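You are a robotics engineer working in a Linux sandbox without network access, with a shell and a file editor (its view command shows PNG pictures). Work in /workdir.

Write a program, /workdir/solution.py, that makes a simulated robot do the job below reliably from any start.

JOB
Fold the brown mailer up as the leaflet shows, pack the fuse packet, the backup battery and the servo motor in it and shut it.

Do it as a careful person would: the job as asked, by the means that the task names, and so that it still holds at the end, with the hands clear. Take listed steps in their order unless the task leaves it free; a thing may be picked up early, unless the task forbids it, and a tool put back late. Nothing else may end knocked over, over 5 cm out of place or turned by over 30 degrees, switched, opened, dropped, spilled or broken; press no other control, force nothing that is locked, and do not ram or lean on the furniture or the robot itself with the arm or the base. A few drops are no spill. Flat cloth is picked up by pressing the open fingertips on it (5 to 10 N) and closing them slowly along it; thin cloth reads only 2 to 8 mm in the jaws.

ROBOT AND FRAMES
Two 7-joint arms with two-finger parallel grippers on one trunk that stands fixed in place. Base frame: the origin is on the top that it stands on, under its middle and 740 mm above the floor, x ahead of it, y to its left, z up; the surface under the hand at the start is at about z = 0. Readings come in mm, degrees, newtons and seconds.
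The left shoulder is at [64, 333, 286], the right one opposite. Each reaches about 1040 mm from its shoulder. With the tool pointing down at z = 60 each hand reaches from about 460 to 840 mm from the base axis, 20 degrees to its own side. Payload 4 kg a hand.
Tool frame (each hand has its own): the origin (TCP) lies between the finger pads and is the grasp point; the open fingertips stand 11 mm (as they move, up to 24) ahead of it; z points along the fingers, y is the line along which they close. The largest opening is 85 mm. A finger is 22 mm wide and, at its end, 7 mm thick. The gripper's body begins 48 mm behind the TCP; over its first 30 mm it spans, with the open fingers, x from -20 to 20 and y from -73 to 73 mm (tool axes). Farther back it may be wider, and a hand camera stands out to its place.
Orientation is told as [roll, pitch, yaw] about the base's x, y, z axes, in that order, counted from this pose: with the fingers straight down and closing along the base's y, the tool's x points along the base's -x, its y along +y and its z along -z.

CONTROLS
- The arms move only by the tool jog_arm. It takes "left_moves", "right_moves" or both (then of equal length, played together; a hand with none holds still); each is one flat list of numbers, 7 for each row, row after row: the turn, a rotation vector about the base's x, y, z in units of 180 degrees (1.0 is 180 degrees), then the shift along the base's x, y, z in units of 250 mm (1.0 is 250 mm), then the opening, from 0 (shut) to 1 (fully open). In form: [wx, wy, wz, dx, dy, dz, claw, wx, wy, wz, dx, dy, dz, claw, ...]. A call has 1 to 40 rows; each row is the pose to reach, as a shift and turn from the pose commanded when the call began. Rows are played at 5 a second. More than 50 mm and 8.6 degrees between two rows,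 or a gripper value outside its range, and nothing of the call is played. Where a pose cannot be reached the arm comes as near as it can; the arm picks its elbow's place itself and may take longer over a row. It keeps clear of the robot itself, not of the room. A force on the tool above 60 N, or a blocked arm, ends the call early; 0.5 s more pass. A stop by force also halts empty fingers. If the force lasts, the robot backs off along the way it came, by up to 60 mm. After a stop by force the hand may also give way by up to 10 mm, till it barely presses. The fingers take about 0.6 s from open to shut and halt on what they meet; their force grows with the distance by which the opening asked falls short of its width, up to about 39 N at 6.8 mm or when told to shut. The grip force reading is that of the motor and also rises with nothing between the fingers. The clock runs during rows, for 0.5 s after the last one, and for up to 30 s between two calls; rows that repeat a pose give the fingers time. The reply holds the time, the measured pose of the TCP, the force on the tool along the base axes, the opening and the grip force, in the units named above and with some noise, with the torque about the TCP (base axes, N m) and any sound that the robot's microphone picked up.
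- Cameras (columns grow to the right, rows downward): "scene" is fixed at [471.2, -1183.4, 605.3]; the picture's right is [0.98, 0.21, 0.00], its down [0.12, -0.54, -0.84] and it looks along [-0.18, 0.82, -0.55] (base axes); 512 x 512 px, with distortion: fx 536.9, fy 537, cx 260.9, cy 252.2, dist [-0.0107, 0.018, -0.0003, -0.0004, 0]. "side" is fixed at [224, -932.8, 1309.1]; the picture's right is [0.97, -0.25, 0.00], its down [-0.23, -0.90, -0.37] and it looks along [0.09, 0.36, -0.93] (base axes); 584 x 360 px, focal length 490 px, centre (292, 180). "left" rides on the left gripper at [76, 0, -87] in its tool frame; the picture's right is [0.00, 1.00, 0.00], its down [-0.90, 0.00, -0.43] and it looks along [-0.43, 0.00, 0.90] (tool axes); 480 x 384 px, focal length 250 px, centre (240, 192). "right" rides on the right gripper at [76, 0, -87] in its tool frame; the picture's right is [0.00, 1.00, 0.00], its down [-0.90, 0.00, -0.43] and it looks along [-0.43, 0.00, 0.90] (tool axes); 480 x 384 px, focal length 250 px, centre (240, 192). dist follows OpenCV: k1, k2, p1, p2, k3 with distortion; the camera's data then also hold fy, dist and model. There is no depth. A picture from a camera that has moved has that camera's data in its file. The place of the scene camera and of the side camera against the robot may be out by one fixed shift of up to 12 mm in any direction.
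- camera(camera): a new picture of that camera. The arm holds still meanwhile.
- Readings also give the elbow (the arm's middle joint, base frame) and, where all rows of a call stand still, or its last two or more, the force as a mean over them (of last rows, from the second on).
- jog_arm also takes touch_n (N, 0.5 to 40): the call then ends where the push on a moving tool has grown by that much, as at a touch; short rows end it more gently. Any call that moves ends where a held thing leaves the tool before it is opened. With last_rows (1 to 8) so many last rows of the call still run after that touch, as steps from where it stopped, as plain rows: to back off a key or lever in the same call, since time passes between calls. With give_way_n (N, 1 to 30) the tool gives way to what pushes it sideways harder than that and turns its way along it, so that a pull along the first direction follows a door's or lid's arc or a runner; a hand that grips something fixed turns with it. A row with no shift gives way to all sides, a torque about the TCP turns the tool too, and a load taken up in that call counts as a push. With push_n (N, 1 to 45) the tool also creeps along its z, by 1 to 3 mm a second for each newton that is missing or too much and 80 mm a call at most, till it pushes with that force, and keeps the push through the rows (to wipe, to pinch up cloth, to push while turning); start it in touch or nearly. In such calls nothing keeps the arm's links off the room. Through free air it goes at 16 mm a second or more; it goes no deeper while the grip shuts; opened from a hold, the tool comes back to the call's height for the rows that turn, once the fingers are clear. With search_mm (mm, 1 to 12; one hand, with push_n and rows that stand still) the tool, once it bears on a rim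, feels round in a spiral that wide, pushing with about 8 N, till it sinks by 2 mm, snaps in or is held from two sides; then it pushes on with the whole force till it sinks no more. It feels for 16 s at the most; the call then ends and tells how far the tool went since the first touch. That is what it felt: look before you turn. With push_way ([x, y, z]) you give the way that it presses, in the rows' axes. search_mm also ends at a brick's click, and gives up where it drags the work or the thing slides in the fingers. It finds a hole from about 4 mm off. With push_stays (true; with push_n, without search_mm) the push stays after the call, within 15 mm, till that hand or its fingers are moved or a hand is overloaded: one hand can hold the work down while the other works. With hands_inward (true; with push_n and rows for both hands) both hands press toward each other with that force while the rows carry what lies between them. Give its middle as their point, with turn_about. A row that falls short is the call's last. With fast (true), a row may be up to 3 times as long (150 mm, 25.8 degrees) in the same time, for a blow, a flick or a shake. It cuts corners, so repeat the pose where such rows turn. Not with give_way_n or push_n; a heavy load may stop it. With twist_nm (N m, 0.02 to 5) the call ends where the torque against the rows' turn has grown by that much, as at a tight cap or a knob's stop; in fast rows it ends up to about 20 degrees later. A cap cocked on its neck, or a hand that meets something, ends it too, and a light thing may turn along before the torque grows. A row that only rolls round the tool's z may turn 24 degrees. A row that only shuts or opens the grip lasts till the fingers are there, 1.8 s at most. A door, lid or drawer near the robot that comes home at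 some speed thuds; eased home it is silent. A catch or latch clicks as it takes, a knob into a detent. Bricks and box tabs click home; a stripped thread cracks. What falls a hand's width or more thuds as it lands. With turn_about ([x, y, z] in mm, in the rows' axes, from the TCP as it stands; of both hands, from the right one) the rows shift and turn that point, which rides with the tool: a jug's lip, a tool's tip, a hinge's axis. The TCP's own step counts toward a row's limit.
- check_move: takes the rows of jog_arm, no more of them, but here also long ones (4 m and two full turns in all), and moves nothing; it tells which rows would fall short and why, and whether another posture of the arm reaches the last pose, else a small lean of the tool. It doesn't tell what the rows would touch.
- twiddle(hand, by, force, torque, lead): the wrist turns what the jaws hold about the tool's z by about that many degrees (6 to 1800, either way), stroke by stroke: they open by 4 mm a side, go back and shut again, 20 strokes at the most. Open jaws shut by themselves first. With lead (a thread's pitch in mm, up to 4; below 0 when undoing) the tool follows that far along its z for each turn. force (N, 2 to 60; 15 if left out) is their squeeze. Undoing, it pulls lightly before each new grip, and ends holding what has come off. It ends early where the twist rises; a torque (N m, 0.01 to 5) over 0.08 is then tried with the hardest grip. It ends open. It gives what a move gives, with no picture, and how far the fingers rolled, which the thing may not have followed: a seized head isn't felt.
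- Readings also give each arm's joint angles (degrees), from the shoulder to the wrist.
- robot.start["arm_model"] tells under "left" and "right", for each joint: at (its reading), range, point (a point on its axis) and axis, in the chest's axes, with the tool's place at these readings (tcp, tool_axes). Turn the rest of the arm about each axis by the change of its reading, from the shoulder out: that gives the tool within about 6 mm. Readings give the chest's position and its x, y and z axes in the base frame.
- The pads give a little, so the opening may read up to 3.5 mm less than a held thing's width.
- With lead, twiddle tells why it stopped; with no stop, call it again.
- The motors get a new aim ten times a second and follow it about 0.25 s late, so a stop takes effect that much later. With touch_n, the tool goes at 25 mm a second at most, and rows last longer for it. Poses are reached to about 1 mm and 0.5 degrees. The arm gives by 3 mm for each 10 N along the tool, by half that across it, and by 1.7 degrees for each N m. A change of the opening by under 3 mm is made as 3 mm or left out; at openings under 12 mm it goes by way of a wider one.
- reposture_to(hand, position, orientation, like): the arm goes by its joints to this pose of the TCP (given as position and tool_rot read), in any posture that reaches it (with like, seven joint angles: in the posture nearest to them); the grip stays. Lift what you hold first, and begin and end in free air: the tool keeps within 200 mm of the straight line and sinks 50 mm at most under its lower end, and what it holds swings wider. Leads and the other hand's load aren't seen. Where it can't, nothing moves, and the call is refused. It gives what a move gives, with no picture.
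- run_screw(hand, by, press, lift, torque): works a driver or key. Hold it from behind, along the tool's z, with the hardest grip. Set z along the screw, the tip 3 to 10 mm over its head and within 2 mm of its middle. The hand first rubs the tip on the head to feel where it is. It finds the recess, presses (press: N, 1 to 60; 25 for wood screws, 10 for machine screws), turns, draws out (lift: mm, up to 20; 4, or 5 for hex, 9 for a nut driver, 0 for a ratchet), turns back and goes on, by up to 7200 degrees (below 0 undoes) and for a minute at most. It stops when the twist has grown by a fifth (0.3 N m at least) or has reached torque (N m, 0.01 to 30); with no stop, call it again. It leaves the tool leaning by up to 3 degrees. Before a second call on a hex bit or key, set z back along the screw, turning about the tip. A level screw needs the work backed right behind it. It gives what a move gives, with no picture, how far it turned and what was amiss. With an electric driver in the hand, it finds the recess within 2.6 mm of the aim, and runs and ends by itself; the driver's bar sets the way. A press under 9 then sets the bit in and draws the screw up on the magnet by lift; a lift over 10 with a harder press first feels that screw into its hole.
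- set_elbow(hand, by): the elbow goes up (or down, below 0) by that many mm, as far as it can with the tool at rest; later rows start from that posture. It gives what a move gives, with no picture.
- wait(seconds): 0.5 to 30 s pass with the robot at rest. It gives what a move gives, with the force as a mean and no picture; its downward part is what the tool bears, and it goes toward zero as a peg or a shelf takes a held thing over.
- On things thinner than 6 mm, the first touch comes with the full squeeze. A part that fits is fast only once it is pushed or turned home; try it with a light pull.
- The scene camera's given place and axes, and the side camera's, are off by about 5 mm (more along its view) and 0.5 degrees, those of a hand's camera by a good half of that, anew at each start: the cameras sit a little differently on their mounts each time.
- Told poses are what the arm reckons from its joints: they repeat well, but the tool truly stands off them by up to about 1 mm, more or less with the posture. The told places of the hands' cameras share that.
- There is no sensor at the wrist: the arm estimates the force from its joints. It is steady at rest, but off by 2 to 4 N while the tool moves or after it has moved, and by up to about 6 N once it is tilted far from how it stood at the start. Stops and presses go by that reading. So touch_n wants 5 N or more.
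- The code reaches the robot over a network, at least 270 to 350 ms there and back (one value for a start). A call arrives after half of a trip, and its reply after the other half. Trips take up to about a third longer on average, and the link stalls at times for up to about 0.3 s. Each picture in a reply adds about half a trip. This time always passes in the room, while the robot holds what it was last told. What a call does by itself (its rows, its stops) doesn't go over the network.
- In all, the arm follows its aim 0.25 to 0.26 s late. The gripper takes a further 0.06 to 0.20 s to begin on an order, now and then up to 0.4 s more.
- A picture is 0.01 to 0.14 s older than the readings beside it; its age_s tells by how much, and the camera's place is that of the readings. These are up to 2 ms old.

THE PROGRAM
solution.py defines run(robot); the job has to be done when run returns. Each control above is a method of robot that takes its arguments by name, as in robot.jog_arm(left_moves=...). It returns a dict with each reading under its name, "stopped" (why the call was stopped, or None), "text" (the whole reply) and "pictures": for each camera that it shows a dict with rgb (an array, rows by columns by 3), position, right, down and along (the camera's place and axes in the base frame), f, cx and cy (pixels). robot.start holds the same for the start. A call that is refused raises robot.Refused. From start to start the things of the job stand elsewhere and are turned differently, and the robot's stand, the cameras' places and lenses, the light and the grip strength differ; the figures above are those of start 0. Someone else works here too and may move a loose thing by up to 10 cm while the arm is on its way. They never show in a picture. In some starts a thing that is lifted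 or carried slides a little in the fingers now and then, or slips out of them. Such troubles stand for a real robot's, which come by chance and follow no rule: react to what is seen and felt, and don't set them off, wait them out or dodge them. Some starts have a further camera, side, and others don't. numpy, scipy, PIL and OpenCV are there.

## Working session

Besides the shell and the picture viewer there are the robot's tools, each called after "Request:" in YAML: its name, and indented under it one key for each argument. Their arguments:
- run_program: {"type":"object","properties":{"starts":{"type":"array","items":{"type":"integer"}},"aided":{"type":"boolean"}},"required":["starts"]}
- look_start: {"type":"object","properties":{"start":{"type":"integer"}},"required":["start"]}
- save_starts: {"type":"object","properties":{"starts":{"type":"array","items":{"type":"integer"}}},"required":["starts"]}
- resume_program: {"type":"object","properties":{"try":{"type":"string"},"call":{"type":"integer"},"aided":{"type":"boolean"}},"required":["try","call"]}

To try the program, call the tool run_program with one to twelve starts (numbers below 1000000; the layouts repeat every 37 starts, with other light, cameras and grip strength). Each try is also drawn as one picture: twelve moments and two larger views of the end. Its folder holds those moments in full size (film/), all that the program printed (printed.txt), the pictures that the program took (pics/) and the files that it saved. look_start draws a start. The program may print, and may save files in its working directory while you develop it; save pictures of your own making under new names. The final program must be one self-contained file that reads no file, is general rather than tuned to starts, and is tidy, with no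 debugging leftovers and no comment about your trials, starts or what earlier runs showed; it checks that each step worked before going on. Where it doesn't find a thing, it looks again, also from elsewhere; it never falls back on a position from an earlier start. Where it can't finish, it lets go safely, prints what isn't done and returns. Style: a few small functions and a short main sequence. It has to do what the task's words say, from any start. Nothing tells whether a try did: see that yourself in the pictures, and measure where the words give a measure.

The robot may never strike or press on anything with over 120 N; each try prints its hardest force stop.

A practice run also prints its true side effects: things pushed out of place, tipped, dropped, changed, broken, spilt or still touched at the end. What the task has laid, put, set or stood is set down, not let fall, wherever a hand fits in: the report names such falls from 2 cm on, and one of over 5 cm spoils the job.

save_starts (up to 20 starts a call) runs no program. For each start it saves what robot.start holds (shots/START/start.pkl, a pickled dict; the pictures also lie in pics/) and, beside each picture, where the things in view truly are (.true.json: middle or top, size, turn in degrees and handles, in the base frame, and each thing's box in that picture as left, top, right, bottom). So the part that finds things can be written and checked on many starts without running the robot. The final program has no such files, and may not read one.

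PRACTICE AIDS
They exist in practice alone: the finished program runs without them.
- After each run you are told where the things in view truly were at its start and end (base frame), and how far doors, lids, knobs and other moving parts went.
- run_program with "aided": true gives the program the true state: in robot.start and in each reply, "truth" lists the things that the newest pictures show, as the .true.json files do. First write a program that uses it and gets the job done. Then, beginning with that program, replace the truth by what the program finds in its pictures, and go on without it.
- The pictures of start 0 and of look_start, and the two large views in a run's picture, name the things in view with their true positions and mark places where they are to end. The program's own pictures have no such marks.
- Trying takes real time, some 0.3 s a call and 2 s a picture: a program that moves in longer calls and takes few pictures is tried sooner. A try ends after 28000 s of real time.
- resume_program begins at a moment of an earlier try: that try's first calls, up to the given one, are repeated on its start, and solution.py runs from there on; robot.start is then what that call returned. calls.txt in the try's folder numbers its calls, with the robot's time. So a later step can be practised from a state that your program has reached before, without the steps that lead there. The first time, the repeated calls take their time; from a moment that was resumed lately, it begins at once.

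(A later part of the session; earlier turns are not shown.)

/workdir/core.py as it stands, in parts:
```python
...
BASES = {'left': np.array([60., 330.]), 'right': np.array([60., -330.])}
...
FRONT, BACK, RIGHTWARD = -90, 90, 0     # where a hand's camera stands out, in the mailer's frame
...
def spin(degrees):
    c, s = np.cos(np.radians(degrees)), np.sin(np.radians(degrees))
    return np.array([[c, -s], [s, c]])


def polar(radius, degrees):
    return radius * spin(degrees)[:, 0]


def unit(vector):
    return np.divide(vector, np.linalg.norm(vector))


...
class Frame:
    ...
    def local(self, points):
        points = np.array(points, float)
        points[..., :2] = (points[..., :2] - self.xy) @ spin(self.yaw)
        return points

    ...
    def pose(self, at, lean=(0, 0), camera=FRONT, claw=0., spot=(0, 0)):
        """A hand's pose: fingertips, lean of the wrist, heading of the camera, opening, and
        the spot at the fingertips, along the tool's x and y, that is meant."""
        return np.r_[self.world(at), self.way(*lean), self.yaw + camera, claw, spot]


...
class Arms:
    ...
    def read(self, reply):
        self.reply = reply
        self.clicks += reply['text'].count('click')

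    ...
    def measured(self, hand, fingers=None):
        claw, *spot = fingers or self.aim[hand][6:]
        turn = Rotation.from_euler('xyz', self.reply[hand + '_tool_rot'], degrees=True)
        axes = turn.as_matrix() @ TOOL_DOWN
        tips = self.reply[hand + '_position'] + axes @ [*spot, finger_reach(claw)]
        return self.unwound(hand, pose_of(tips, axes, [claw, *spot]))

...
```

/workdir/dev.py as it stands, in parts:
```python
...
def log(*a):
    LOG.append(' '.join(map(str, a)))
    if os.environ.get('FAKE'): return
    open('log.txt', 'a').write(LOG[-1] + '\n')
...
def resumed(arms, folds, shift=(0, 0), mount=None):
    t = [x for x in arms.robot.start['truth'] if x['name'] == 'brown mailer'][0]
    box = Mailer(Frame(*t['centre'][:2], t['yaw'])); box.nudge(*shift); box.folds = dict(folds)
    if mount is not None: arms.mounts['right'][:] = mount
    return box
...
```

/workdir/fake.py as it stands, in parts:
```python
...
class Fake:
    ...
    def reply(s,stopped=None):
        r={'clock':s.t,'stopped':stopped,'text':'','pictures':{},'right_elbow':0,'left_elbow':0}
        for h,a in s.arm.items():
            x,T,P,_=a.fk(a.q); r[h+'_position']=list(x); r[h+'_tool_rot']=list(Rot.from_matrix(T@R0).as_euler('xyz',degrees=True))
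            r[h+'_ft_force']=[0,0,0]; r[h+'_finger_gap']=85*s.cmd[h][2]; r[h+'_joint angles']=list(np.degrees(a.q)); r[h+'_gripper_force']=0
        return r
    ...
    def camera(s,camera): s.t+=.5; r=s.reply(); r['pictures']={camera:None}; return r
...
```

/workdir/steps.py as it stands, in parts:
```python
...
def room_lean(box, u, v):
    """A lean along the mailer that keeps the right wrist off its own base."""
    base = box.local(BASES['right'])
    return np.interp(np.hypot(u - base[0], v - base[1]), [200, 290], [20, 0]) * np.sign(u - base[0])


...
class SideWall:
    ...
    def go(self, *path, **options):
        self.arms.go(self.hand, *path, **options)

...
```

```bash
cd /workdir && cat x2.py && cat dev.py && cat build.sh && wc -l core.py sight.py steps.py
```

```text
def show(arms, tag):
    r = arms.reply
    T = {x['name']: x for x in arms.robot.truth or []}
    log(tag, r['clock'], 'L', r['left_position'], r['left_ft_force'], r['left_wrist_torque'], r['left_joint angles'], r['left_finger_gap'], 'R', r['right_ft_force'], T.get('brown mailer front wall', {}).get('now'))
def do_job(arms):
    box = resumed(arms, {})
    arms.aim['right'] = arms.measured('right', [0, -11, 0])
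    left, right = unit(box.local(BASES['left'])), box.local(BASES['right'])
    u = box.local(arms.aim['right'][:2])[0]
    log(u, left, box.local(arms.measured('left')[:3]))
    def at(out, z, lean=0):
        return box.pose((u, -57.5 - out, z), (room_lean(box, u, -126), -lean), FRONT, spot=(-11, 0))
    def arc(fold):
        return at(*polar(48, fold) + [1.5, 2], np.interp(fold, [60, 90], [0, 15]))
    show(arms, 'start')
    try:
        for i in range(8):
            arms.wait(2); show(arms, 'wait')
        for a in (*range(80, 141, 10), 143):
            arms.go('right', arc(a), step=12); show(arms, a)
        for i in range(5):
            arms.wait(2); show(arms, 'wait')
    except Unfinished as e:
        show(arms, 'stop'); log(arms.reply['text'])
    raise SystemExit


import pickle, os
np.set_printoptions(precision=1, suppress=True, linewidth=200)
LOG = []; TRUTH = {}; SHORTS = []
def log(*a):
    LOG.append(' '.join(map(str, a)))
    if os.environ.get('FAKE'): return
    open('log.txt', 'a').write(LOG[-1] + '\n')
SHORT = lambda n: ''.join(w[0] for w in n.split()).upper() if n.count(' ') > 1 else n.split()[0]
class Logged:
    def __init__(s, r): s.r = r; s.start = r.start; s.Refused = r.Refused; s.n = 0; s.truth = r.start.get('truth'); s.clock = r.start['clock']
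    def __getattr__(s, name):
        f = getattr(s.r, name)
        def call(**k):
            rep = f(**k); s.n += 1; s.truth = rep.get('truth'); s.clock = rep.get('clock', s.clock)
            if 'left_elbow' in rep and not os.environ.get('FAKE'): open('joints.txt', 'a').write('%d %s\n' % (s.n, ' '.join('%s %s' % (np.round(rep[h + '_joint angles']).astype(int).tolist(), np.round(rep[h + '_elbow']).astype(int).tolist()) for h in ('left', 'right'))))
            extra = [l for l in rep['text'].split('\n') if l and not l.startswith(('clock', 'left_', 'right_', 'chest', 'left joints', 'right joints', 'stops so far'))]
            if extra and name != 'camera' and not ('touch_n' in k and 'changed by as much' in rep['text'] and len(extra) == 1): log('   #%d %s' % (s.n, name), [e[:170] for e in extra])
            return rep
        return call
def note(arms, tag, place=None, hand=None, view=None, guess=None, creases=None, **values):
    T = {x['name']: x for x in (arms.robot.truth or [])}; s = '#%d t%.0f %s' % (arms.robot.n, arms.robot.clock, tag)
    t = T.get(values.get('name', 'brown mailer'))
    if t and place is not None: s += ' err%s' % np.r_[place.local(t['centre'][:2]), wrap(t['yaw'] - place.yaw, 180)].round(1) + (' tilt %s' % t['tilt'] if t.get('tilt') else '')
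    elif place is not None: s += ' at%s' % np.r_[place.xy, place.yaw].round(1)
    s += ' ' + ' '.join('%s=%s' % (k, v if isinstance(v, str) else np.round(v, 2)) for k, v in values.items())
    if 'name' not in values: s += ' | ' + ' '.join('%s=%.0f' % (SHORT(n[13:]), x['now']) for n, x in sorted(T.items()) if n.startswith('brown mailer ') and abs(x.get('now', 0)) > 1.5)
    if hand:
        F = np.array(arms.reply[hand + '_ft_force'], float); F[:2] = F[:2] @ spin(place.yaw)
        s += ' | %s %s F%s gap %s J3 %.0f' % (hand[0], place.local(arms.measured(hand)[:3]).round(0).astype(int), F.round(0).astype(int), arms.gap(hand), arms.reply[hand + '_joint angles'][2])
        o = 'left' if hand == 'right' else 'right'
        if tag in ('edge', 'curl', 'upright', 'press', 'latched'): s += ' o%s' % place.local(arms.measured(o)[:3]).round(0).astype(int)
    log(s)
    if view is not None and not os.environ.get('FAKE'):
        pickle.dump(dict(pic=view.picture, mount=view.mount.copy(), truth=arms.robot.truth, tag=tag, creases=creases, values=values, place=place and (*place.xy, place.yaw),
                         guess=guess and (*guess.xy, guess.yaw), folds=guess and dict(guess.folds)), open('v%03d.pkl' % arms.robot.n, 'wb'))
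def finish(arms): log('end')

def resumed(arms, folds, shift=(0, 0), mount=None):
    t = [x for x in arms.robot.start['truth'] if x['name'] == 'brown mailer'][0]
    box = Mailer(Frame(*t['centre'][:2], t['yaw'])); box.nudge(*shift); box.folds = dict(folds)
    if mount is not None: arms.mounts['right'][:] = mount
    return box
EARS = {'front': 90, 'back': 82, 'lid': 10, 'left front ear': 82, 'left back ear': 80, 'right front ear': 82, 'right back ear': 80}
#!/bin/bash
# build.sh dev|final [extra.py]
if [ "$1" = final ]; then cat core.py sight.py steps.py | grep -v '# dev$' > solution.py; else cat core.py sight.py steps.py dev.py $2 > solution.py; fi
python3 -c "import ast;ast.parse(open('solution.py').read())"
  230 core.py
  238 sight.py
  807 steps.py
 1275 total
```

```bash
cd /workdir && cat core.py && sed -n 1,365p steps.py
```

```text
"""Folds the mailer up, packs the three spares in it and shuts it."""
import re
from contextlib import contextmanager, suppress

import cv2
import numpy as np
from scipy.ndimage import distance_transform_edt
from scipy.spatial.transform import Rotation

BASES = {'left': np.array([60., 330.]), 'right': np.array([60., -330.])}
TOOL_DOWN = np.diag([-1., 1., -1.])
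FRONT, BACK, RIGHTWARD = -90, 90, 0     # where a hand's camera stands out, in the mailer's frame


class Unfinished(Exception):
    """A step could not be done."""


def spin(degrees):
    c, s = np.cos(np.radians(degrees)), np.sin(np.radians(degrees))
    return np.array([[c, -s], [s, c]])


def polar(radius, degrees):
    return radius * spin(degrees)[:, 0]


def unit(vector):
    return np.divide(vector, np.linalg.norm(vector))


def wrap(degrees, span=360):
    return (degrees + span / 2) % span - span / 2


class Frame:
    """A place and a turn on the table. The mailer's u runs along it, its v toward the lid."""

    def __init__(self, x, y, yaw):
        self.xy, self.yaw = np.array([x, y], float), float(yaw)

    def world(self, points):
        points = np.array(points, float)
        points[..., :2] = points[..., :2] @ spin(self.yaw).T + self.xy
        return points

    def local(self, points):
        points = np.array(points, float)
        points[..., :2] = (points[..., :2] - self.xy) @ spin(self.yaw)
        return points

    def way(self, u, v):
        return spin(self.yaw) @ [u, v]

    def pose(self, at, lean=(0, 0), camera=FRONT, claw=0., spot=(0, 0)):
        """A hand's pose: fingertips, lean of the wrist, heading of the camera, opening, and
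        the spot at the fingertips, along the tool's x and y, that is meant."""
        return np.r_[self.world(at), self.way(*lean), self.yaw + camera, claw, spot]


def shifted(pose, way=(0, 0), up=0):
    return pose + np.r_[way, up, np.zeros(6)]


def raised(pose, by):
    return shifted(pose, up=by)


def at_least(pose, z):
    return raised(pose, max(0, z - pose[2]))


def with_claw(pose, claw):
    return np.r_[pose[:6], claw, pose[7:]]


def finger_reach(claw):
    return 24 - 13 * claw ** 2.2


def tool_of(pose):
    """The TCP's position and axes for a pose."""
    lean = Rotation.from_rotvec(np.radians([-pose[4], pose[3], 0]))
    axes = (lean * Rotation.from_euler('z', pose[5] - 180, degrees=True)).as_matrix() @ TOOL_DOWN
    return pose[:3] - axes @ [*pose[7:], finger_reach(pose[6])], axes


def pose_of(tips, axes, fingers):
    up = -axes[:, 2]
    lean = up[:2] / max(np.hypot(*up[:2]), 1e-9) * np.degrees(np.arccos(min(up[2], 1.)))
    upright = Rotation.from_rotvec(np.radians([lean[1], -lean[0], 0])).apply(axes[:, 0])
    return np.r_[tips, lean, np.degrees(np.arctan2(upright[1], upright[0])), fingers]


def swung(pose, hinge, way, degrees):
    """The pose turned about a level hinge."""
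    turn = Rotation.from_rotvec(np.radians(degrees) * np.r_[way, 0])
    return pose_of(hinge + turn.apply(pose[:3] - hinge), turn.as_matrix() @ tool_of(pose)[1], pose[6:])


class Arms:
    """Moves both hands through poses and keeps the newest readings."""

    def __init__(self, robot):
        self.robot, self.reply = robot, robot.start
        self.aim = {hand: self.measured(hand, [min(1., self.gap(hand) / 85), 0, 0]) for hand in BASES}
        self.mounts = {hand: np.zeros(7) for hand in BASES}
        self.clicks = 0

    def read(self, reply):
        self.reply = reply
        self.clicks += reply['text'].count('click')

    def gap(self, hand):
        return self.reply[hand + '_finger_gap']

    def measured(self, hand, fingers=None):
        claw, *spot = fingers or self.aim[hand][6:]
        turn = Rotation.from_euler('xyz', self.reply[hand + '_tool_rot'], degrees=True)
        axes = turn.as_matrix() @ TOOL_DOWN
        tips = self.reply[hand + '_position'] + axes @ [*spot, finger_reach(claw)]
        return self.unwound(hand, pose_of(tips, axes, [claw, *spot]))

    @staticmethod
    def unwound(hand, pose):
        """The same pose, counted so that the wrist never turns through its stop on the way there."""
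        way = pose[:2] + 5 * pose[3:5] - BASES[hand]
        away = np.degrees(np.arctan2(way[1], way[0]))
        return np.r_[pose[:5], away + wrap(pose[5] - away), pose[6:]]

    def rows(self, paths, step, turn):
        rows = {hand: [self.aim[hand]] for hand in paths}
        for i in range(max(map(len, paths.values()))):
            legs = {hand: (rows[hand][-1], self.unwound(hand, path[min(i, len(path) - 1)]))
                    for hand, path in paths.items()}
            count = 1
            for a, b in legs.values():
                swing = np.hypot(np.linalg.norm(b[3:5] - a[3:5]), b[5] - a[5]) * 1.1
                shift = np.linalg.norm(b[:3] - a[:3]) + np.linalg.norm(b[7:] - a[7:]) + .3 * swing
                count = max(count, int(np.ceil(shift / step)), int(np.ceil(swing / turn)))
            for hand, (a, b) in legs.items():
                rows[hand] += list(np.linspace(a, b, count + 1)[1:])
        return {hand: poses[1:] for hand, poses in rows.items()}

    def play(self, rows, **options):
        moves = {}
        for hand, poses in rows.items():
            place, axes = tool_of(self.aim[hand])
            moves[hand + '_moves'] = flat = []
            for pose in poses:
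                p, a = tool_of(pose)
                row = np.r_[Rotation.from_matrix(a @ axes.T).as_rotvec() / np.pi, (p - place) / 250]
                flat += [float(x) for x in row] + [float(np.clip(pose[6], 0, 1))]
            self.aim[hand] = pose
        self.read(self.robot.jog_arm(**moves, **options))
        stopped = self.reply['stopped'] or ('out of reach' if 'out of reach' in self.reply['text'] else None)
        for hand in rows:
            if stopped or 'push_n' in options:
                self.aim[hand] = self.measured(hand)
        return stopped

    def move(self, paths, step=40., turn=8., rest=0, loaded=False, **options):
        """Plays the hands' paths together. Tells whether a touch, or a load that slipped out, ended the move.
        Card that comes off the fingers doesn't end it."""
        rows = {hand: poses + poses[-1:] * rest for hand, poses in self.rows(paths, step, turn).items()}
        while all(rows.values()):
            stopped = self.play({hand: poses[:40] for hand, poses in rows.items()}, **options)
            emptied = 'left the tool' in self.reply['text']
            if not stopped:
                rows = {hand: poses[40:] for hand, poses in rows.items()}
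            elif emptied and not loaded:
                row = int(re.search(r'stopped in row (\d+)', self.reply['text'])[1])
                rows = self.rows({hand: poses[row - 1:] for hand, poses in rows.items()}, step, turn)
            elif emptied or 'touch_n' in options:
                return True
            else:
                raise Unfinished(f'a hand was held up ({stopped})')
        return False

    def go(self, hand, *path, **options):
        return self.move({hand: path}, **options)

    def travel(self, paths, **options):
        """A move that ends in free air; what the arms then read is taken as their place."""
        self.move(paths, **options)
        for hand in paths:
            self.aim[hand] = self.measured(hand)

    def fly(self, hand, *path, **options):
        self.travel({hand: path}, **options)

    def touch(self, hand):
        """Goes down until the fingertips bear on something, and tells whether they do."""
        return self.go(hand, raised(self.aim[hand], -26), touch_n=6, step=3.5)

    def level(self, hand):
        """Sets the fingertips on the bench, or level with it beyond its edge, and tells their height."""
        self.touch(hand)
        if self.aim[hand][2] < -1:
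            self.fly(hand, at_least(self.aim[hand], 0))
        return self.aim[hand][2]

    def pin(self, hand, force=27, brace=(0, 0)):
        """Presses down on what is under the fingertips until this hand moves again.
        The arm's give is allowed for, so that the fingers drag only as hard as brace asks."""
        if not self.touch(hand):
            raise Unfinished('the fingers met nothing to bear on')
        along = tool_of(self.aim[hand])[1][:, 2]
        give = 1.2 * np.eye(3) - .6 * np.outer(along, along)
        aside = (give @ [*brace, -force])[:2]
        self.go(hand, shifted(self.aim[hand], aside, -force / 2), step=8, rest=5,
                push_n=force, push_stays=True, push_way=[0, 0, -1])
        self.aim[hand] = shifted(self.aim[hand], aside, -force)

    def unpin(self, hand, *path):
        self.fly(hand, raised(self.measured(hand), 4), *path, step=25)

    def repose(self, hand, joints):
        """Brings the arm into the posture nearest to joints, with the hand where it is."""
        self.read(self.robot.reposture_to(hand=hand, position=self.reply[hand + '_position'],
                                          orientation=self.reply[hand + '_tool_rot'], like=joints))
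        self.aim[hand] = self.measured(hand)

    def wait(self, seconds):
        self.read(self.robot.wait(seconds=seconds))

    def view(self, hand, *path):
        """What the hand's camera sees at the end of path."""
        self.fly(hand, *path)
        return View(self.robot.camera(camera=hand)['pictures'][hand], self.mounts[hand])


# ---------------------------------------------------------------- finding the work

BENCH = Frame(0, 0, -45)                # u runs along the bench's front edge, v toward the leaflet
RESTS = {'left': BENCH.pose((170, 90, 280), (-10, 0), RIGHTWARD),
         'right': BENCH.pose((620, -90, 300), camera=RIGHTWARD)}
LOOKOUTS = [BENCH.pose((620, -90, 330), (0, -15), BACK), BENCH.pose((600, -70, 170), camera=RIGHTWARD),
            BENCH.pose((560, -30, 330), (0, 15), FRONT)]
READY_JOINTS = {'left': [76, 8, 0, 100, 6, 64, -33], 'right': [-30, 7, 0, 96, 0, 77, -15]}
# Where the mailer is put so that both hands can reach what is to be folded next.
FOR_BACK, FOR_SIDES, FOR_LID = Frame(272, -456, -70), Frame(385, -335, -55), Frame(412, -298, -50)
CLUTTER = 265                           # the bench's u up to which the mailer might catch on other things
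STRIP = 800                             # the bench's u of the strip that the folding leaves free


class Mailer(Frame):
    """Where the mailer lies, and how far its creases are folded."""

    def __init__(self, place):
        super().__init__(*place.xy, place.yaw)
        self.folds = {}

    def put(self, place):
        self.xy, self.yaw = place.xy, place.yaw

    def nudge(self, u, v):
        self.xy = self.world([u, v])

    def off(self, place):
        """About how far its ends are from where they would be at place."""
        return np.linalg.norm(place.xy - self.xy) + 2 * abs(wrap(place.yaw - self.yaw))


def get_ready(arms):
    """Brings both arms to rest, in the posture that the steps begin from."""
    with suppress(Unfinished):          # a wrist that has flipped over may fall a little short
        arms.travel({hand: [at_least(arms.aim[hand], 280), pose] for hand, pose in RESTS.items()})
    for hand, joints in READY_JOINTS.items():
        with suppress(arms.robot.Refused):
            arms.repose(hand, joints)


def survey(arms):
    """Finds the flat mailer, and measures by it how the right camera sits on its mount."""
    for attempt in range(3):
        arms.mounts['right'][:] = 0
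        views = [arms.view('right', raised(pose, 25 * attempt)) for pose in LOOKOUTS]
        guess = search(views[-1], Frame(*BENCH.world([480, -70]), 0), {}, range(0, 360, 5))
        place, _, share = fit(views, guess, {}, mount=True)
        note(arms, 'survey', place, share=share, mount=arms.mounts['right'])  # dev
        if share > .7:
            return Mailer(place), views
    raise Unfinished('the flat mailer was not found')


def measure(view, box, creases, held):
    """The best fit of the mailer to a view: where it is expected, near there or, unless it is held, anywhere."""
    best = None, None, 0
    for turns in (range(-6, 7, 3), None, range(-45, 46, 3))[:2 if held else 3]:
        place, folds = search(view, box, box.folds, turns) if turns else box, dict(box.folds)
        for crease in creases:
            folds[crease] = scan(view, place, folds, crease)
        best = max(best, fit([view], place, folds, creases), key=lambda found: found[2])
        if best[2] > .7:
            break
    return best


def inspect(arms, box, viewpoint, creases=(), hand='right', held=False):
    """Measures the named creases and, unless a hand holds it, the mailer's place, seen from viewpoint(box)."""
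    for attempt in range(4):
        view = arms.view(hand, raised(viewpoint(box), 50 * (attempt % 2)))
        place, folds, share = measure(view, box, creases, held)
        note(arms, 'inspect', place, view=view, guess=box, creases=creases, share=share, **{c: folds[c] for c in creases if folds})  # dev
        if share < .5:
            continue
        moved, box.folds = box.off(place), folds
        if not held:
            box.put(place)
        if held or moved < 30:
            return view
    raise Unfinished('the mailer does not look as it should')


def confirm(arms, box, hand, viewpoint, crease, fold, sprung):
    """Tells whether a flap, seen from viewpoint, has stayed at about that fold."""
    view = arms.view(hand, viewpoint)
    box.folds[crease] = fold
    note(arms, 'confirm', box, view=view, guess=box, creases=[crease], margin=[cover(view, box, box.folds) - cover(view, box, {**box.folds, crease: a}) for a in sprung])  # dev
    if not looks_folded(view, box, crease, sprung):
        box.folds[crease] = 0
    return box.folds[crease] > 0


def room_lean(box, u, v):
    """A lean along the mailer that keeps the right wrist off its own base."""
    base = box.local(BASES['right'])
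    return np.interp(np.hypot(u - base[0], v - base[1]), [200, 290], [20, 0]) * np.sign(u - base[0])


def over_base(box):
    return box.pose((80, -10, 160), (room_lean(box, 80, -10), 0), RIGHTWARD)


def beside_lid(box):
    return box.pose((140, -30, 160), camera=RIGHTWARD)


def beside_wall(box, side):
    return box.pose((side * 180, 10, 150), (side * 15, 0), FRONT + side * 65)


def over_wing(box, side):
    return box.pose((side * 92 - 57, -10, 205), camera=RIGHTWARD)


def across_lid(box):
    return box.pose((130, 15, 225), (35, 0), RIGHTWARD)


def before_box(box):
    return box.pose((0, -45, 140), (0, -12))


def into_box(box):
    return box.pose((0, -15, 130), (0, -12))


# ---------------------------------------------------------------- holding and moving the mailer

def pinch(arms, hand, grip):
    """Shuts the jaws on a standing wall."""
    arms.go(hand, grip)
    note(arms, 'pinch', gap=arms.gap(hand))  # dev
    if not 1.5 < arms.gap(hand) < 5:
        raise Unfinished('the jaws missed the wall')


def slide(arms, box, goal):
    """Moves the mailer over the bench by its front wall: first away from the clutter, then round to goal."""
    def grip(frame, z, claw):
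        return frame.pose((65, -57.5, z), (room_lean(frame, 65, -57.5), 0), RIGHTWARD, claw)

    def on_the_way(share):
        frame = Frame(*drawn + (goal.xy - drawn) * min(1, share * max(1, abs(turn) / 60)), box.yaw + turn * share)
        short = CLUTTER - BENCH.local(np.vstack(shape(frame, box.folds)))[:, 0].min()
        return Frame(*frame.xy + BENCH.way(max(0, short), 0), frame.yaw)

    turn = wrap(goal.yaw - box.yaw)
    drawn = BENCH.world([BENCH.local(goal.xy)[0], BENCH.local(box.xy)[1]])
    way = [on_the_way(share) for share in np.linspace(0, 1, int(abs(turn) // 6) + 2)]
    arms.fly('right', grip(box, 95, .6), grip(box, 38, .6))
    pinch(arms, 'right', grip(box, 38, 0))
    arms.go('right', *[grip(frame, 38, 0) for frame in way], step=25)
    arms.go('right', grip(goal, 38, .4))
    arms.fly('right', grip(goal, 100, .4))
    box.put(goal)


def bring(arms, box, goal, viewpoint, creases=()):
    """Makes sure that the mailer lies at goal, and measures how it lies there."""
    for _ in range(3):
        inspect(arms, box, viewpoint, creases)
        if box.off(goal) < 18:
            return
        slide(arms, box, goal)
    raise Unfinished('the mailer could not be moved')


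@contextmanager
def front_held(arms, box, side, u):
    """The hand of that side holds the mailer by its front wall meanwhile."""
    hand = SIDES[side]

    def grip(z, claw):
        return box.pose((side * (u + (z - 38) * .4), -57.5, z), (side * 22, 0), RIGHTWARD, claw)

    arms.fly(hand, grip(130, .5), grip(38, .5))
    pinch(arms, hand, grip(38, 0))
    sprung, box.folds['front'] = box.folds['front'], 90
    yield
    box.folds['front'] = sprung
    aside = box.pose((side * 190, -40, 140), (side * 20, 0), RIGHTWARD)
    arms.fly(hand, grip(38, .5), grip(38, .5), grip(130, .5), aside)


# ---------------------------------------------------------------- the three things

# Each thing's length and width, the opening that takes it, and its u in the box.
THINGS = {'fuse packet': (62, 36, 50, -52), 'backup battery': (52, 33, 47, 52), 'servo motor': (54, 35, 52, 0)}


def locate(arms, name, views=()):
    """Where a thing lies: by the views, else by new ones from the lookouts."""
    for pose in (None, *LOOKOUTS[::-1], raised(LOOKOUTS[1], 160)):
        if pose is not None:
            views = [arms.view('right', at_least(arms.aim['right'], 300), at_least(pose, 300), pose)]
        score, place = max((find_thing(view, name, BENCH.world([640, -30]), 300) for view in views),
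                           key=lambda found: found[0], default=(0, None))
        note(arms, 'locate', place, name=name, score=score)  # dev
        if score > .5:
            return place
    raise Unfinished(f'the {name} was not found')


def thing_grip(place, z, gap):
    """The jaws across a thing's width, with the camera turned away from the leaflet."""
    heading = BENCH.yaw - 50 + wrap(place.yaw - BENCH.yaw + 50, 180)
    return Frame(*place.xy, heading + 90).pose((0, 0, z), (0, -12), FRONT, gap / 85)


def sight(arms, name, place):
    """Brings the right hand over a thing, and follows it if it has been moved."""
    for _ in range(5):
        view = arms.view('right', thing_grip(place, 120, 0))
        score, seen = find_thing(view, name, place.xy)
        note(arms, 'sight', seen, view=view, name=name, score=score)  # dev
        if score > .45 and np.linalg.norm(seen.xy - place.xy) < 30:
            return seen
        place = seen if score > .45 else locate(arms, name)
    raise Unfinished(f'the {name} was not found')


def holds(arms, name):
    return abs(arms.gap('right') - THINGS[name][1]) < 7.5


def pick_up(arms, name, place):
    """Takes a thing in the right hand's jaws, and tells where it lay."""
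    _, width, opening, _ = THINGS[name]
    for _ in range(4):
        place = sight(arms, name, place)
        arms.fly('right', thing_grip(place, 80, opening), thing_grip(place, 32, opening))
        if not arms.go('right', thing_grip(place, 6.5, opening), step=5, touch_n=8):
            arms.go('right', thing_grip(place, 6.5, width - 10), rest=2)
            note(arms, 'gripped', name=name, gap=arms.gap('right'))  # dev
            if holds(arms, name):
                return place
            arms.go('right', thing_grip(place, 6.5, opening), rest=1)
        arms.fly('right', thing_grip(place, 60, opening))
    raise Unfinished(f'the {name} could not be picked up')


def set_down(arms, name, way, descent):
    """Carries the held thing along way and lowers it along descent until it bears. If it meets something
    too soon it is taken back to where it lay. Tells whether it was set down where it should."""
    def carry(poses, **options):
        if holds(arms, name):
            arms.go('right', *[with_claw(pose, (width - 10) / 85) for pose in poses], loaded=True, **options)

    width, origin = THINGS[name][1], arms.aim['right']
    carry(way)
    carry(descent, step=5, touch_n=6)
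    note(arms, 'set', name=name, gap=arms.gap('right'), z=arms.aim['right'][2])  # dev
    arrived = holds(arms, name) and arms.aim['right'][2] < 30
    if not arrived:
        carry([at_least(arms.aim['right'], way[-1][2]), *way[::-1], raised(origin, 20)])
        carry([raised(origin, -6)], step=5, touch_n=6)
    free = with_claw(raised(arms.aim['right'], .5), (arms.gap('right') + 8) / 85)
    arms.go('right', free, rest=2)
    arms.fly('right', *[with_claw(pose, free[6]) for pose in descent[-2::-1] if arrived], at_least(free, 100), step=25)
    return arrived


def in_the_way(name, place):
    corners = BENCH.local(place.world(CORNERS * THINGS[name][:2]))
    return corners[:, 0].min() < STRIP - 32


def free_spot(name, places):
    """The place on the free strip that is nearest to a thing and clear of the others."""
    spots = [BENCH.world([STRIP, v]) for v in range(-205, 151, 5)]
    others = [place.xy for other, place in places.items() if other != name]
    spots = [xy for xy in spots if np.linalg.norm(others - xy, axis=1).min() >= 85]
    return Frame(*min(spots, key=lambda xy: np.linalg.norm(xy - places[name].xy)), BENCH.yaw - 90)


def make_room(arms, places, views):
    """Notes where the things lie, and sets those aside that lie where the mailer needs room."""
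    for _ in range(3):
        places.update({name: locate(arms, name, views) for name in THINGS})
        strays = [name for name in THINGS if in_the_way(name, places[name])]
        if not strays:
            return True
        views.clear()
        for name in strays:
            places[name] = place = pick_up(arms, name, places[name])
            places[name] = spot = free_spot(name, places)
            if not set_down(arms, name, [thing_grip(place, 32, 0), thing_grip(spot, 32, 0)], [thing_grip(spot, 0, 0)]):
                break
        views.append(arms.view('right', LOOKOUTS[2]))
    return False


def pack(arms, box, name, places):
    """Sets a thing down in its part of the box, and tells whether it is seen there."""
    u = THINGS[name][3]

    def inside(z, share):
        pose = box.pose((u * share, min(0, 10 - z / 4), z), (0, -12))
        return swung(pose, pose[:3], box.way(0, 1), -16 * u / 52)

    def packed():
        score, seen = find_thing(inspect(arms, box, into_box), name, box.xy, top=20)
        note(arms, 'packed', seen, name=name, score=score)  # dev
        return score > .4 and np.all(abs(box.local(seen.xy)) < [76, 44])

    if packed():
        return True
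    places[name] = place = pick_up(arms, name, places[name])
    lift = 32 if box.local(place.xy)[0] > 200 else 90
    beside = [box.pose((170, -20, z), (0, -12)) for z in (lift, 90)]
    way = [thing_grip(place, lift, 0), *beside, inside(90, .6), inside(75, .7)]
    set_down(arms, name, way, [inside(60, .8), inside(24, 1), inside(3, 1)])
    return packed()


# ---------------------------------------------------------------- front and back wall

def drag(arms, box, spot, way, force=12):
    """Drags the flat mailer about that way, by a fingertip on that spot of its base."""
    arms.fly('right', box.pose((*spot, 12), (room_lean(box, *spot), 0), RIGHTWARD))
    arms.touch('right')
    arms.go('right', arms.aim['right'], shifted(arms.aim['right'], 1.5 * way),
            step=6, rest=2, push_n=force, push_way=[0, 0, -1])
    box.put(Frame(*box.xy + way, box.yaw))
    note(arms, 'dragged', box, way=way)  # dev
    arms.fly('right', raised(arms.aim['right'], 40))


def unsnag(arms, box):
    """If a cloth lies on the mailer, the left hand holds it while the right one draws the mailer out."""
    def snag():
        return find_snag(arms.view('left', RESTS['left']), box, BENCH.world([170, -20]))

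    spot = snag()
    note(arms, 'snag', spot=np.zeros(0) if spot is None else spot)  # dev
    if spot is None:
        return True
    hold = Frame(*spot, BENCH.yaw).pose((0, 0, 14), (0, 15), RIGHTWARD)
    inspect(arms, box, over_base)
    arms.fly('left', raised(hold, 100), hold)
    arms.pin('left', 15)
    drag(arms, box, (0, 20), BENCH.way(65, 0), 20)
    arms.unpin('left', raised(hold, 100), RESTS['left'])
    inspect(arms, box, over_base)
    return snag() is None


def drag_clear(arms, box):
    """Drags the flat mailer along until its front ear can rise without meeting the right arm's base."""
    for _ in range(6):
        inspect(arms, box, over_base, ['front'] if box.folds else [])
        u, v = box.local(BASES['right'])
        beside = max(-119.5 - v, v + 10, 0)
        short = np.sqrt(max(70 ** 2 - beside ** 2, 0)) + 148 - abs(u)
        if beside > 70 or short < 6:
            return
        drag(arms, box, (60, 0), box.way(-np.sign(u) * (short + 3), 0))
    raise Unfinished('the mailer could not be drawn clear of the arm')


def raise_front(arms, box):
    """The left hand holds the base down. The right one lifts the wall by friction on its edge,
```

```bash
cd /workdir && ls runs | tail -20 && cat runs/094*/log.txt
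```

```text
092_start110
092_start157
092_start194
092_start80
092_start81
092_start82
092_start84
093_start85
093_start86
093_start87
093_start89
093_start90
093_start91
093_start92
093_start93
093_start94
093_start95
093_start96
093_start97
094_start90
65.87635811832591 [-0.9  0.4] [26.6 32.2  4.4]
start 123.8 L [289.2, -457.9, 23.6] [6.6, 10.5, 26.6] [-0.07, 0.17, -0.31] [74.5, 65.6, 3.1, 61.2, -13.2, 16.8, -76.1] 0.0 R [-4.7, -7.1, 7.0] 63.8
wait 126.7 L [289.2, -457.9, 23.6] [6.7, 10.5, 26.6] [-0.07, 0.18, -0.32] [74.4, 65.6, 3.1, 61.2, -13.2, 16.8, -76.1] 0.0 R [-4.4, -6.7, 7.2] 64.1
wait 129.5 L [289.2, -458.0, 23.6] [6.6, 10.4, 26.5] [-0.08, 0.17, -0.31] [74.4, 65.6, 3.1, 61.2, -13.2, 16.8, -76.1] 0.0 R [-4.3, -6.8, 7.3] 64.2
wait 132.3 L [289.2, -458.1, 23.6] [6.7, 10.2, 26.5] [-0.09, 0.17, -0.31] [74.4, 65.6, 3.1, 61.2, -13.2, 16.8, -76.1] 0.0 R [-4.4, -6.7, 7.4] 64.2
wait 135.2 L [289.2, -458.1, 23.6] [6.7, 10.2, 26.5] [-0.08, 0.17, -0.33] [74.4, 65.6, 3.1, 61.2, -13.2, 16.8, -76.1] 0.0 R [-4.3, -6.6, 7.3] 64.2
wait 138.0 L [289.1, -458.2, 23.6] [6.7, 10.0, 26.4] [-0.09, 0.18, -0.32] [74.4, 65.6, 3.1, 61.2, -13.2, 16.7, -76.1] 0.0 R [-4.3, -6.7, 7.4] 64.2
wait 140.8 L [289.1, -458.2, 23.6] [6.7, 9.9, 26.4] [-0.1, 0.19, -0.33] [74.4, 65.6, 3.1, 61.2, -13.2, 16.7, -76.1] 0.0 R [-4.3, -6.7, 7.4] 64.2
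wait 143.7 L [289.1, -458.3, 23.6] [6.7, 9.8, 26.3] [-0.1, 0.18, -0.33] [74.4, 65.6, 3.1, 61.2, -13.2, 16.7, -76.1] 0.0 R [-4.3, -6.8, 7.3] 64.2
wait 146.5 L [289.1, -458.3, 23.6] [6.7, 9.6, 26.3] [-0.08, 0.18, -0.33] [74.4, 65.6, 3.0, 61.2, -13.2, 16.7, -76.1] 0.0 R [-4.3, -6.7, 7.4] 64.2
80 147.8 L [289.1, -458.3, 23.6] [6.9, 9.3, 25.9] [-0.1, 0.18, -0.33] [74.4, 65.7, 3.0, 61.2, -13.2, 16.7, -76.1] 0.0 R [-13.1, -3.1, 40.8] 77.4
90 148.8 L [289.1, -458.4, 23.6] [6.7, 9.4, 26.0] [-0.09, 0.18, -0.32] [74.4, 65.7, 3.0, 61.2, -13.2, 16.7, -76.1] 0.0 R [-4.8, -1.0, 44.2] 89.3
100 149.8 L [289.0, -458.4, 23.6] [6.8, 9.3, 25.8] [-0.11, 0.18, -0.32] [74.5, 65.7, 3.1, 61.1, -13.2, 16.7, -76.1] 0.0 R [2.7, 2.4, 43.4] 100.2
110 150.9 L [288.7, -458.6, 23.7] [6.8, 9.2, 26.2] [-0.1, 0.19, -0.33] [74.4, 65.6, 3.1, 61.2, -13.2, 16.7, -76.1] 0.0 R [-3.5, 0.0, 5.4] 113.4
120 151.9 L [288.7, -458.6, 23.7] [6.7, 9.3, 26.2] [-0.11, 0.19, -0.31] [74.4, 65.6, 3.0, 61.2, -13.2, 16.7, -76.1] 0.0 R [-3.9, -1.3, 2.2] 123.7
130 153.0 L [288.7, -458.7, 23.7] [6.7, 9.4, 26.3] [-0.11, 0.18, -0.32] [74.4, 65.6, 3.0, 61.1, -13.2, 16.7, -76.1] 0.0 R [-4.1, -2.5, 2.3] 133.3
140 154.0 L [288.7, -458.7, 23.7] [6.8, 9.1, 26.2] [-0.11, 0.18, -0.33] [74.4, 65.7, 3.0, 61.1, -13.2, 16.7, -76.1] 0.0 R [-8.9, -2.8, 7.7] 139.9
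143 155.0 L [288.7, -458.7, 23.7] [6.8, 8.9, 26.0] [-0.11, 0.18, -0.32] [74.5, 65.7, 3.0, 61.1, -13.2, 16.7, -76.1] 0.0 R [-8.9, -2.3, 8.8] 142.6
wait 157.9 L [288.7, -458.8, 23.7] [6.8, 8.9, 26.0] [-0.11, 0.18, -0.33] [74.5, 65.7, 3.0, 61.1, -13.2, 16.7, -76.1] 0.0 R [-7.9, -2.2, 7.6] 143.3
wait 160.8 L [288.6, -458.9, 23.7] [6.8, 8.8, 26.0] [-0.11, 0.19, -0.32] [74.5, 65.7, 3.0, 61.1, -13.3, 16.7, -76.1] 0.0 R [-7.6, -2.2, 7.2] 143.6
wait 163.6 L [288.6, -459.0, 23.7] [6.8, 8.5, 25.8] [-0.11, 0.17, -0.31] [74.5, 65.7, 3.0, 61.1, -13.3, 16.7, -76.1] 0.0 R [-7.4, -2.3, 7.1] 143.7
wait 166.5 L [288.6, -459.0, 23.7] [6.9, 8.4, 25.8] [-0.11, 0.18, -0.31] [74.5, 65.7, 3.0, 61.1, -13.3, 16.7, -76.1] 0.0 R [-7.3, -2.3, 7.0] 143.8
wait 169.3 L [288.6, -459.1, 23.7] [6.8, 8.3, 25.8] [-0.13, 0.17, -0.31] [74.5, 65.7, 3.0, 61.1, -13.3, 16.6, -76.1] 0.0 R [-7.1, -2.3, 6.8] 143.8
```

```bash
cd /workdir && cat > x2.py <<'EOF'

def show(arms, box, tag):
    r = arms.reply
    T = {x['name']: x for x in arms.robot.truth or []}
    F = np.array(r['right_ft_force'], float); F[:2] = F[:2] @ spin(box.yaw)
    M = np.array(r['right_wrist_torque'], float); M[:2] = M[:2] @ spin(box.yaw)
    m = arms.measured('right')
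    log(tag, r['clock'], 'R', box.local(m[:3]), 'lean', m[3:5] @ spin(box.yaw), 'aim', box.local(arms.aim['right'][:3]), 'F', F, 'M', (M * 100), {n[13:]: round(x['now']) for n, x in T.items() if n.startswith('brown mailer ') and abs(x.get('now', 0)) > 1.5})
def do_job(arms):
    box = resumed(arms, {})
    arms.aim['right'] = arms.measured('right', [0, -11, 0])
    left, right = unit(box.local(BASES['left'])), box.local(BASES['right'])
    u = box.local(arms.aim['right'][:2])[0]
    log(u, left, right, box.local(arms.measured('left')[:3]))
    def at(out, z, lean=0):
        return box.pose((u, -57.5 - out, z), (room_lean(box, u, -126), -lean), FRONT, spot=(-11, 0))
    def arc(fold):
        return at(*polar(48, fold) + [1.5, 2], np.interp(fold, [60, 90], [0, 15]))
    show(arms, box, 'start')
    try:
        for a in (66, 72, 80, 90):
            arms.go('right', arc(a), step=12); show(arms, box, a)
        for c in ('scene', 'left', 'right'): arms.robot.camera(camera=c)
    except Unfinished as e:
        show(arms, box, 'stop'); log(arms.reply['text'])
    raise SystemExit
EOF
./build.sh dev x2.py; sed -n 50,60p runs/093_start90/calls.txt | cut -c1-200
```

```text
50 107.9 s jog_arm
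51 110.0 s jog_arm
52 112.4 s jog_arm
53 114.9 s jog_arm
54 115.9 s jog_arm
55 119.0 s jog_arm
56 123.8 s jog_arm
57 126.1 s jog_arm
58 127.5 s jog_arm
59 129.2 s jog_arm
60 130.6 s jog_arm
```

Request:
resume_program:
  try: "runs/093_start90"
  call: 56
  aided: true

```text
start 90: the program ran to its end; ended at 130 s after 7 calls; force stops 0; side effects: spares mailer is still touched; spares mailer front is still touched; picture: runs/095_start90/film.png
truly, at the start (base frame, mm): brown mailer middle [234.0, -447.0, 2.0], turned -56.0 degrees; fuse packet middle [592.0, -478.0, 9.0], turned 146.0 degrees; brown mailer inside top [237.0, -445.0, 3.0], turned -56.0 degrees; backup battery middle [493.0, -497.0, 9.0], turned -173.0 degrees; servo motor middle [479.0, -639.0, 9.0], turned 164.0 degrees; brown mailer right inner wall middle [346.0, -612.0, 2.0], turned to 0.0 degrees (shut 90.0, open 0.0); brown mailer right wall top middle [327.0, -584.0, 2.0], turned to 0.0 degrees (shut 90.0, open 0.0); leaflet middle [563.0, -122.0, 133.0], turned -41.0 degrees; brown mailer right outer wall middle [307.0, -555.0, 2.0], turned to -0.0 degrees (shut 90.0, open 0.0); brown mailer right back ear middle [374.0, -498.0, 2.0], turned to 0.0 degrees (shut 90.0, open 0.0); brown mailer right front ear middle [229.0, -596.0, 2.0], turned to -0.0 degrees (shut 90.0, open 0.0); brown mailer right lid wing middle [442.0, -439.0, 2.0], turned to 0.0 degrees (shut 90.0, open 0.0); pink cloth middle [146.0, -24.0, 17.0], its own corners [[87.0, -79.0, 1.0], [165.0, -61.0, 1.0], [229.0, 74.0, 1.0], [116.0, 59.0, 6.0]], 26% lying open; brown mailer left lid wing middle [319.0, -257.0, 2.0], turned to 0.0 degrees (shut 90.0, open 0.0); brown mailer back wall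 middle [308.0, -397.0, 2.0], turned to -0.0 degrees (shut 90.0, open 0.0); brown mailer front wall middle [161.0, -497.0, 2.0], turned to 0.0 degrees (shut 90.0, open 0.0)
truly, at the end (base frame, mm): brown mailer middle [251.0, -470.0, 2.0], turned -53.0 degrees; fuse packet middle [619.0, -512.0, 9.0], turned 45.0 degrees; backup battery middle [563.0, -569.0, 9.0], turned -135.0 degrees; servo motor middle [474.0, -654.0, 9.0], turned 45.0 degrees; brown mailer back wall middle [322.0, -416.0, 2.0], turned to 0.0 degrees (shut 90.0, open 0.0); brown mailer right front ear middle [278.0, -601.0, 32.0], turned to 0.0 degrees (shut 90.0, open 0.0); brown mailer front wall middle [205.0, -505.0, 33.0], turned to 88.6 degrees (shut 90.0, open 0.0); brown mailer right back ear middle [394.0, -512.0, 2.0], turned to 0.2 degrees (shut 90.0, open 0.0); brown mailer right outer wall middle [330.0, -573.0, 2.0], turned to 0.1 degrees (shut 90.0, open 0.0); brown mailer lid middle [391.0, -363.0, 2.0], turned to -0.0 degrees (shut 90.0, open 0.0); brown mailer left back ear middle [248.0, -321.0, 2.0], turned to 0.0 degrees (shut 90.0, open 0.0); brown mailer left outer wall middle [172.0, -367.0, 2.0], turned to 0.7 degrees (shut 90.0, open 0.0); brown mailer right wall top middle [351.0, -601.0, 2.0], turned to -0.0 degrees (shut 90.0, open 0.0); brown mailer left front ear middle [132.0, -410.0, 32.0], turned to 0.0 degrees (shut 90.0, open 0.0); brown mailer right lid wing middle [459.0, -450.0, 2.0], turned to 0.0 degrees (shut 90.0, open 0.0); brown mailer right inner wall middle [372.0, -628.0, 2.0], turned to 0.0 degrees (shut 90.0, open 0.0)
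truly, parts that move: brown mailer right inner wall turns from 90 (shut) to 0 (open) degrees: 0 at the start, 0 to 0 on the way, 0 at the end; brown mailer right wall top turns from 90 (shut) to 0 (open) degrees: 0 at the start, 0 to 0 on the way, -0 at the end; brown mailer right outer wall turns from 90 (shut) to 0 (open) degrees: -0 at the start, -0 to 0.1 on the way, 0.1 at the end; brown mailer right back ear turns from 90 (shut) to 0 (open) degrees: 0 at the start, 0 to 0.2 on the way, 0.2 at the end; brown mailer right front ear turns from 90 (shut) to 0 (open) degrees: -0 at the start, -0 to -0 on the way, 0 at the end; brown mailer right lid wing turns from 90 (shut) to 0 (open) degrees: 0 at the start, 0 to 0.1 on the way, 0 at the end; brown mailer left lid wing turns from 90 (shut) to 0 (open) degrees: 0 at the start, 0 to 0 on the way, 0 at the end; brown mailer back wall turns from 90 (shut) to 0 (open) degrees: -0 at the start, -0 to -0 on the way, 0 at the end
```

```bash
cd /workdir && cat runs/095*/log.txt; ls runs/095_start90/pics | tail -8
```

```text
65.87635811832591 [-0.9  0.4] [-226.8  -68.3] [26.6 32.2  4.4]
start 123.8 R [ 65.9 -84.5  57.4] lean [-0.6  0.4] aim [ 65.9 -84.5  57.4] F [ 2.8 -8.   7. ] M [-18.2  -7.6 -24. ] {'front wall': 64}
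66 125.1 R [ 66.  -84.8  56.8] lean [-0.1 -2.5] aim [ 65.9 -78.5  45.9] F [ -5.3 -21.4  37.2] M [-40.4  -7.1 -17. ] {'front wall': 63}
72 126.1 R [ 66.1 -79.2  59.6] lean [-0.2 -5.9] aim [ 65.9 -73.8  47.7] F [ -4.7 -18.2  39.1] M [-11.4 -20.2  -2. ] {'front wall': 69}
80 127.2 R [ 66.  -69.7  62.3] lean [ -0.2 -10.6] aim [ 65.9 -67.3  49.3] F [ -2.7 -12.7  40.5] M [27.8 -9.7  4. ] {'front wall': 78}
90 128.2 R [ 65.8 -58.4  63.8] lean [ -0.2 -16. ] aim [ 65.9 -59.   50. ] F [-1.1 -7.3 43.5] M [ 64.1 -29.5  -7. ] {'front wall': 88}
082_scene.json
082_scene.png
083_left.json
083_left.png
084_right.json
084_right.png
```

```bash
cd /workdir && python3 - <<'EOF'
s=open('x2.py').read()
a=s.index("    try:\n"); b=s.index("    except Unfinished")
s=s[:a]+"""    try:
        arms.go('right', *map(arc, (*range(80, 141, 10), 143)), step=12); show(arms, box, 'done')
"""+s[b:]
open('x2.py','w').write(s)
EOF
./build.sh dev x2.py; grep -h -B3 -A1 "force" runs/09[12]_start75/log.txt | head -20
```

```text
#42 t85 inspect at[ 245.2 -405.2  300.9] share=0.87 | 
#45 t94 dragged at[ 276.7 -457.8  300.9] way=[ 31.5 -52.6] | 
#48 t97 inspect at[ 271.5 -461.7  305.5] share=0.89 | 
   #55 jog_arm ['stopped in row 7 (left hand): the force on the tool passed its limit at 60 N (the readings are from after the stop); the commanded pose is now the measured one']
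#55 t117 TROUBLE what=raising the front wall why=a hand was held up (stopped in row 7 (left hand): the force on the tool passed its limit at 60 N (the readings are from after the stop); the commanded pose is now the measured one) | 
#70 t144 AGAIN what=raising the front wall | 
```

Request:
resume_program:
  try: "runs/093_start90"
  call: 56
  aided: true

```text
start 90: the program ran to its end; ended at 127 s after 1 calls; force stops 0; side effects: spares mailer is still touched; spares mailer front is still touched; picture: runs/096_start90/film.png
truly, at the start (base frame, mm): brown mailer middle [234.0, -447.0, 2.0], turned -56.0 degrees; fuse packet middle [592.0, -478.0, 9.0], turned 146.0 degrees; brown mailer inside top [237.0, -445.0, 3.0], turned -56.0 degrees; backup battery middle [493.0, -497.0, 9.0], turned -173.0 degrees; servo motor middle [479.0, -639.0, 9.0], turned 164.0 degrees; brown mailer right inner wall middle [346.0, -612.0, 2.0], turned to 0.0 degrees (shut 90.0, open 0.0); brown mailer right wall top middle [327.0, -584.0, 2.0], turned to 0.0 degrees (shut 90.0, open 0.0); leaflet middle [563.0, -122.0, 133.0], turned -41.0 degrees; brown mailer right outer wall middle [307.0, -555.0, 2.0], turned to -0.0 degrees (shut 90.0, open 0.0); brown mailer right back ear middle [374.0, -498.0, 2.0], turned to 0.0 degrees (shut 90.0, open 0.0); brown mailer right front ear middle [229.0, -596.0, 2.0], turned to -0.0 degrees (shut 90.0, open 0.0); brown mailer right lid wing middle [442.0, -439.0, 2.0], turned to 0.0 degrees (shut 90.0, open 0.0); pink cloth middle [146.0, -24.0, 17.0], its own corners [[87.0, -79.0, 1.0], [165.0, -61.0, 1.0], [229.0, 74.0, 1.0], [116.0, 59.0, 6.0]], 26% lying open; brown mailer left lid wing middle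 [319.0, -257.0, 2.0], turned to 0.0 degrees (shut 90.0, open 0.0); brown mailer back wall middle [308.0, -397.0, 2.0], turned to -0.0 degrees (shut 90.0, open 0.0); brown mailer front wall middle [161.0, -497.0, 2.0], turned to 0.0 degrees (shut 90.0, open 0.0)
truly, at the end (base frame, mm): brown mailer middle [251.0, -470.0, 2.0], turned -53.0 degrees; fuse packet middle [619.0, -512.0, 9.0], turned 45.0 degrees; brown mailer inside top [254.0, -468.0, 3.0], turned -53.0 degrees; backup battery middle [563.0, -569.0, 9.0], turned -135.0 degrees; servo motor middle [474.0, -654.0, 9.0], turned 45.0 degrees; brown mailer back wall middle [322.0, -416.0, 2.0], turned to 0.0 degrees (shut 90.0, open 0.0); brown mailer right front ear middle [294.0, -588.0, 25.0], turned to -14.6 degrees (shut 90.0, open 0.0); brown mailer front wall middle [225.0, -490.0, 21.0], turned to 142.3 degrees (shut 90.0, open 0.0); brown mailer right outer wall middle [330.0, -573.0, 2.0], turned to 0.1 degrees (shut 90.0, open 0.0); brown mailer right wall top middle [351.0, -601.0, 2.0], turned to -0.0 degrees (shut 90.0, open 0.0); brown mailer right back ear middle [394.0, -513.0, 2.0], turned to 0.2 degrees (shut 90.0, open 0.0); brown mailer lid middle [391.0, -363.0, 2.0], turned to -0.0 degrees (shut 90.0, open 0.0); brown mailer left back ear middle [248.0, -321.0, 2.0], turned to 0.0 degrees (shut 90.0, open 0.0); brown mailer left outer wall middle [172.0, -367.0, 2.0], turned to 0.1 degrees (shut 90.0, open 0.0); brown mailer right inner wall middle [372.0, -628.0, 2.0], turned to 0.0 degrees (shut 90.0, open 0.0); brown mailer left front ear middle [149.0, -398.0, 25.0], turned to -14.6 degrees (shut 90.0, open 0.0)
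truly, parts that move: brown mailer right inner wall turns from 90 (shut) to 0 (open) degrees: 0 at the start, 0 to 0 on the way, 0 at the end; brown mailer right wall top turns from 90 (shut) to 0 (open) degrees: 0 at the start, 0 to 0 on the way, -0 at the end; brown mailer right outer wall turns from 90 (shut) to 0 (open) degrees: -0 at the start, -0 to 0.1 on the way, 0.1 at the end; brown mailer right back ear turns from 90 (shut) to 0 (open) degrees: 0 at the start, 0 to 0.2 on the way, 0.2 at the end; brown mailer right front ear turns from 90 (shut) to 0 (open) degrees: -0 at the start, -14.6 to -0 on the way, -14.6 at the end; brown mailer right lid wing turns from 90 (shut) to 0 (open) degrees: 0 at the start, 0 to 0.1 on the way, 0.1 at the end; brown mailer left lid wing turns from 90 (shut) to 0 (open) degrees: 0 at the start, 0 to 0 on the way, 0 at the end; brown mailer back wall turns from 90 (shut) to 0 (open) degrees: -0 at the start, -0 to -0 on the way, 0 at the end
```

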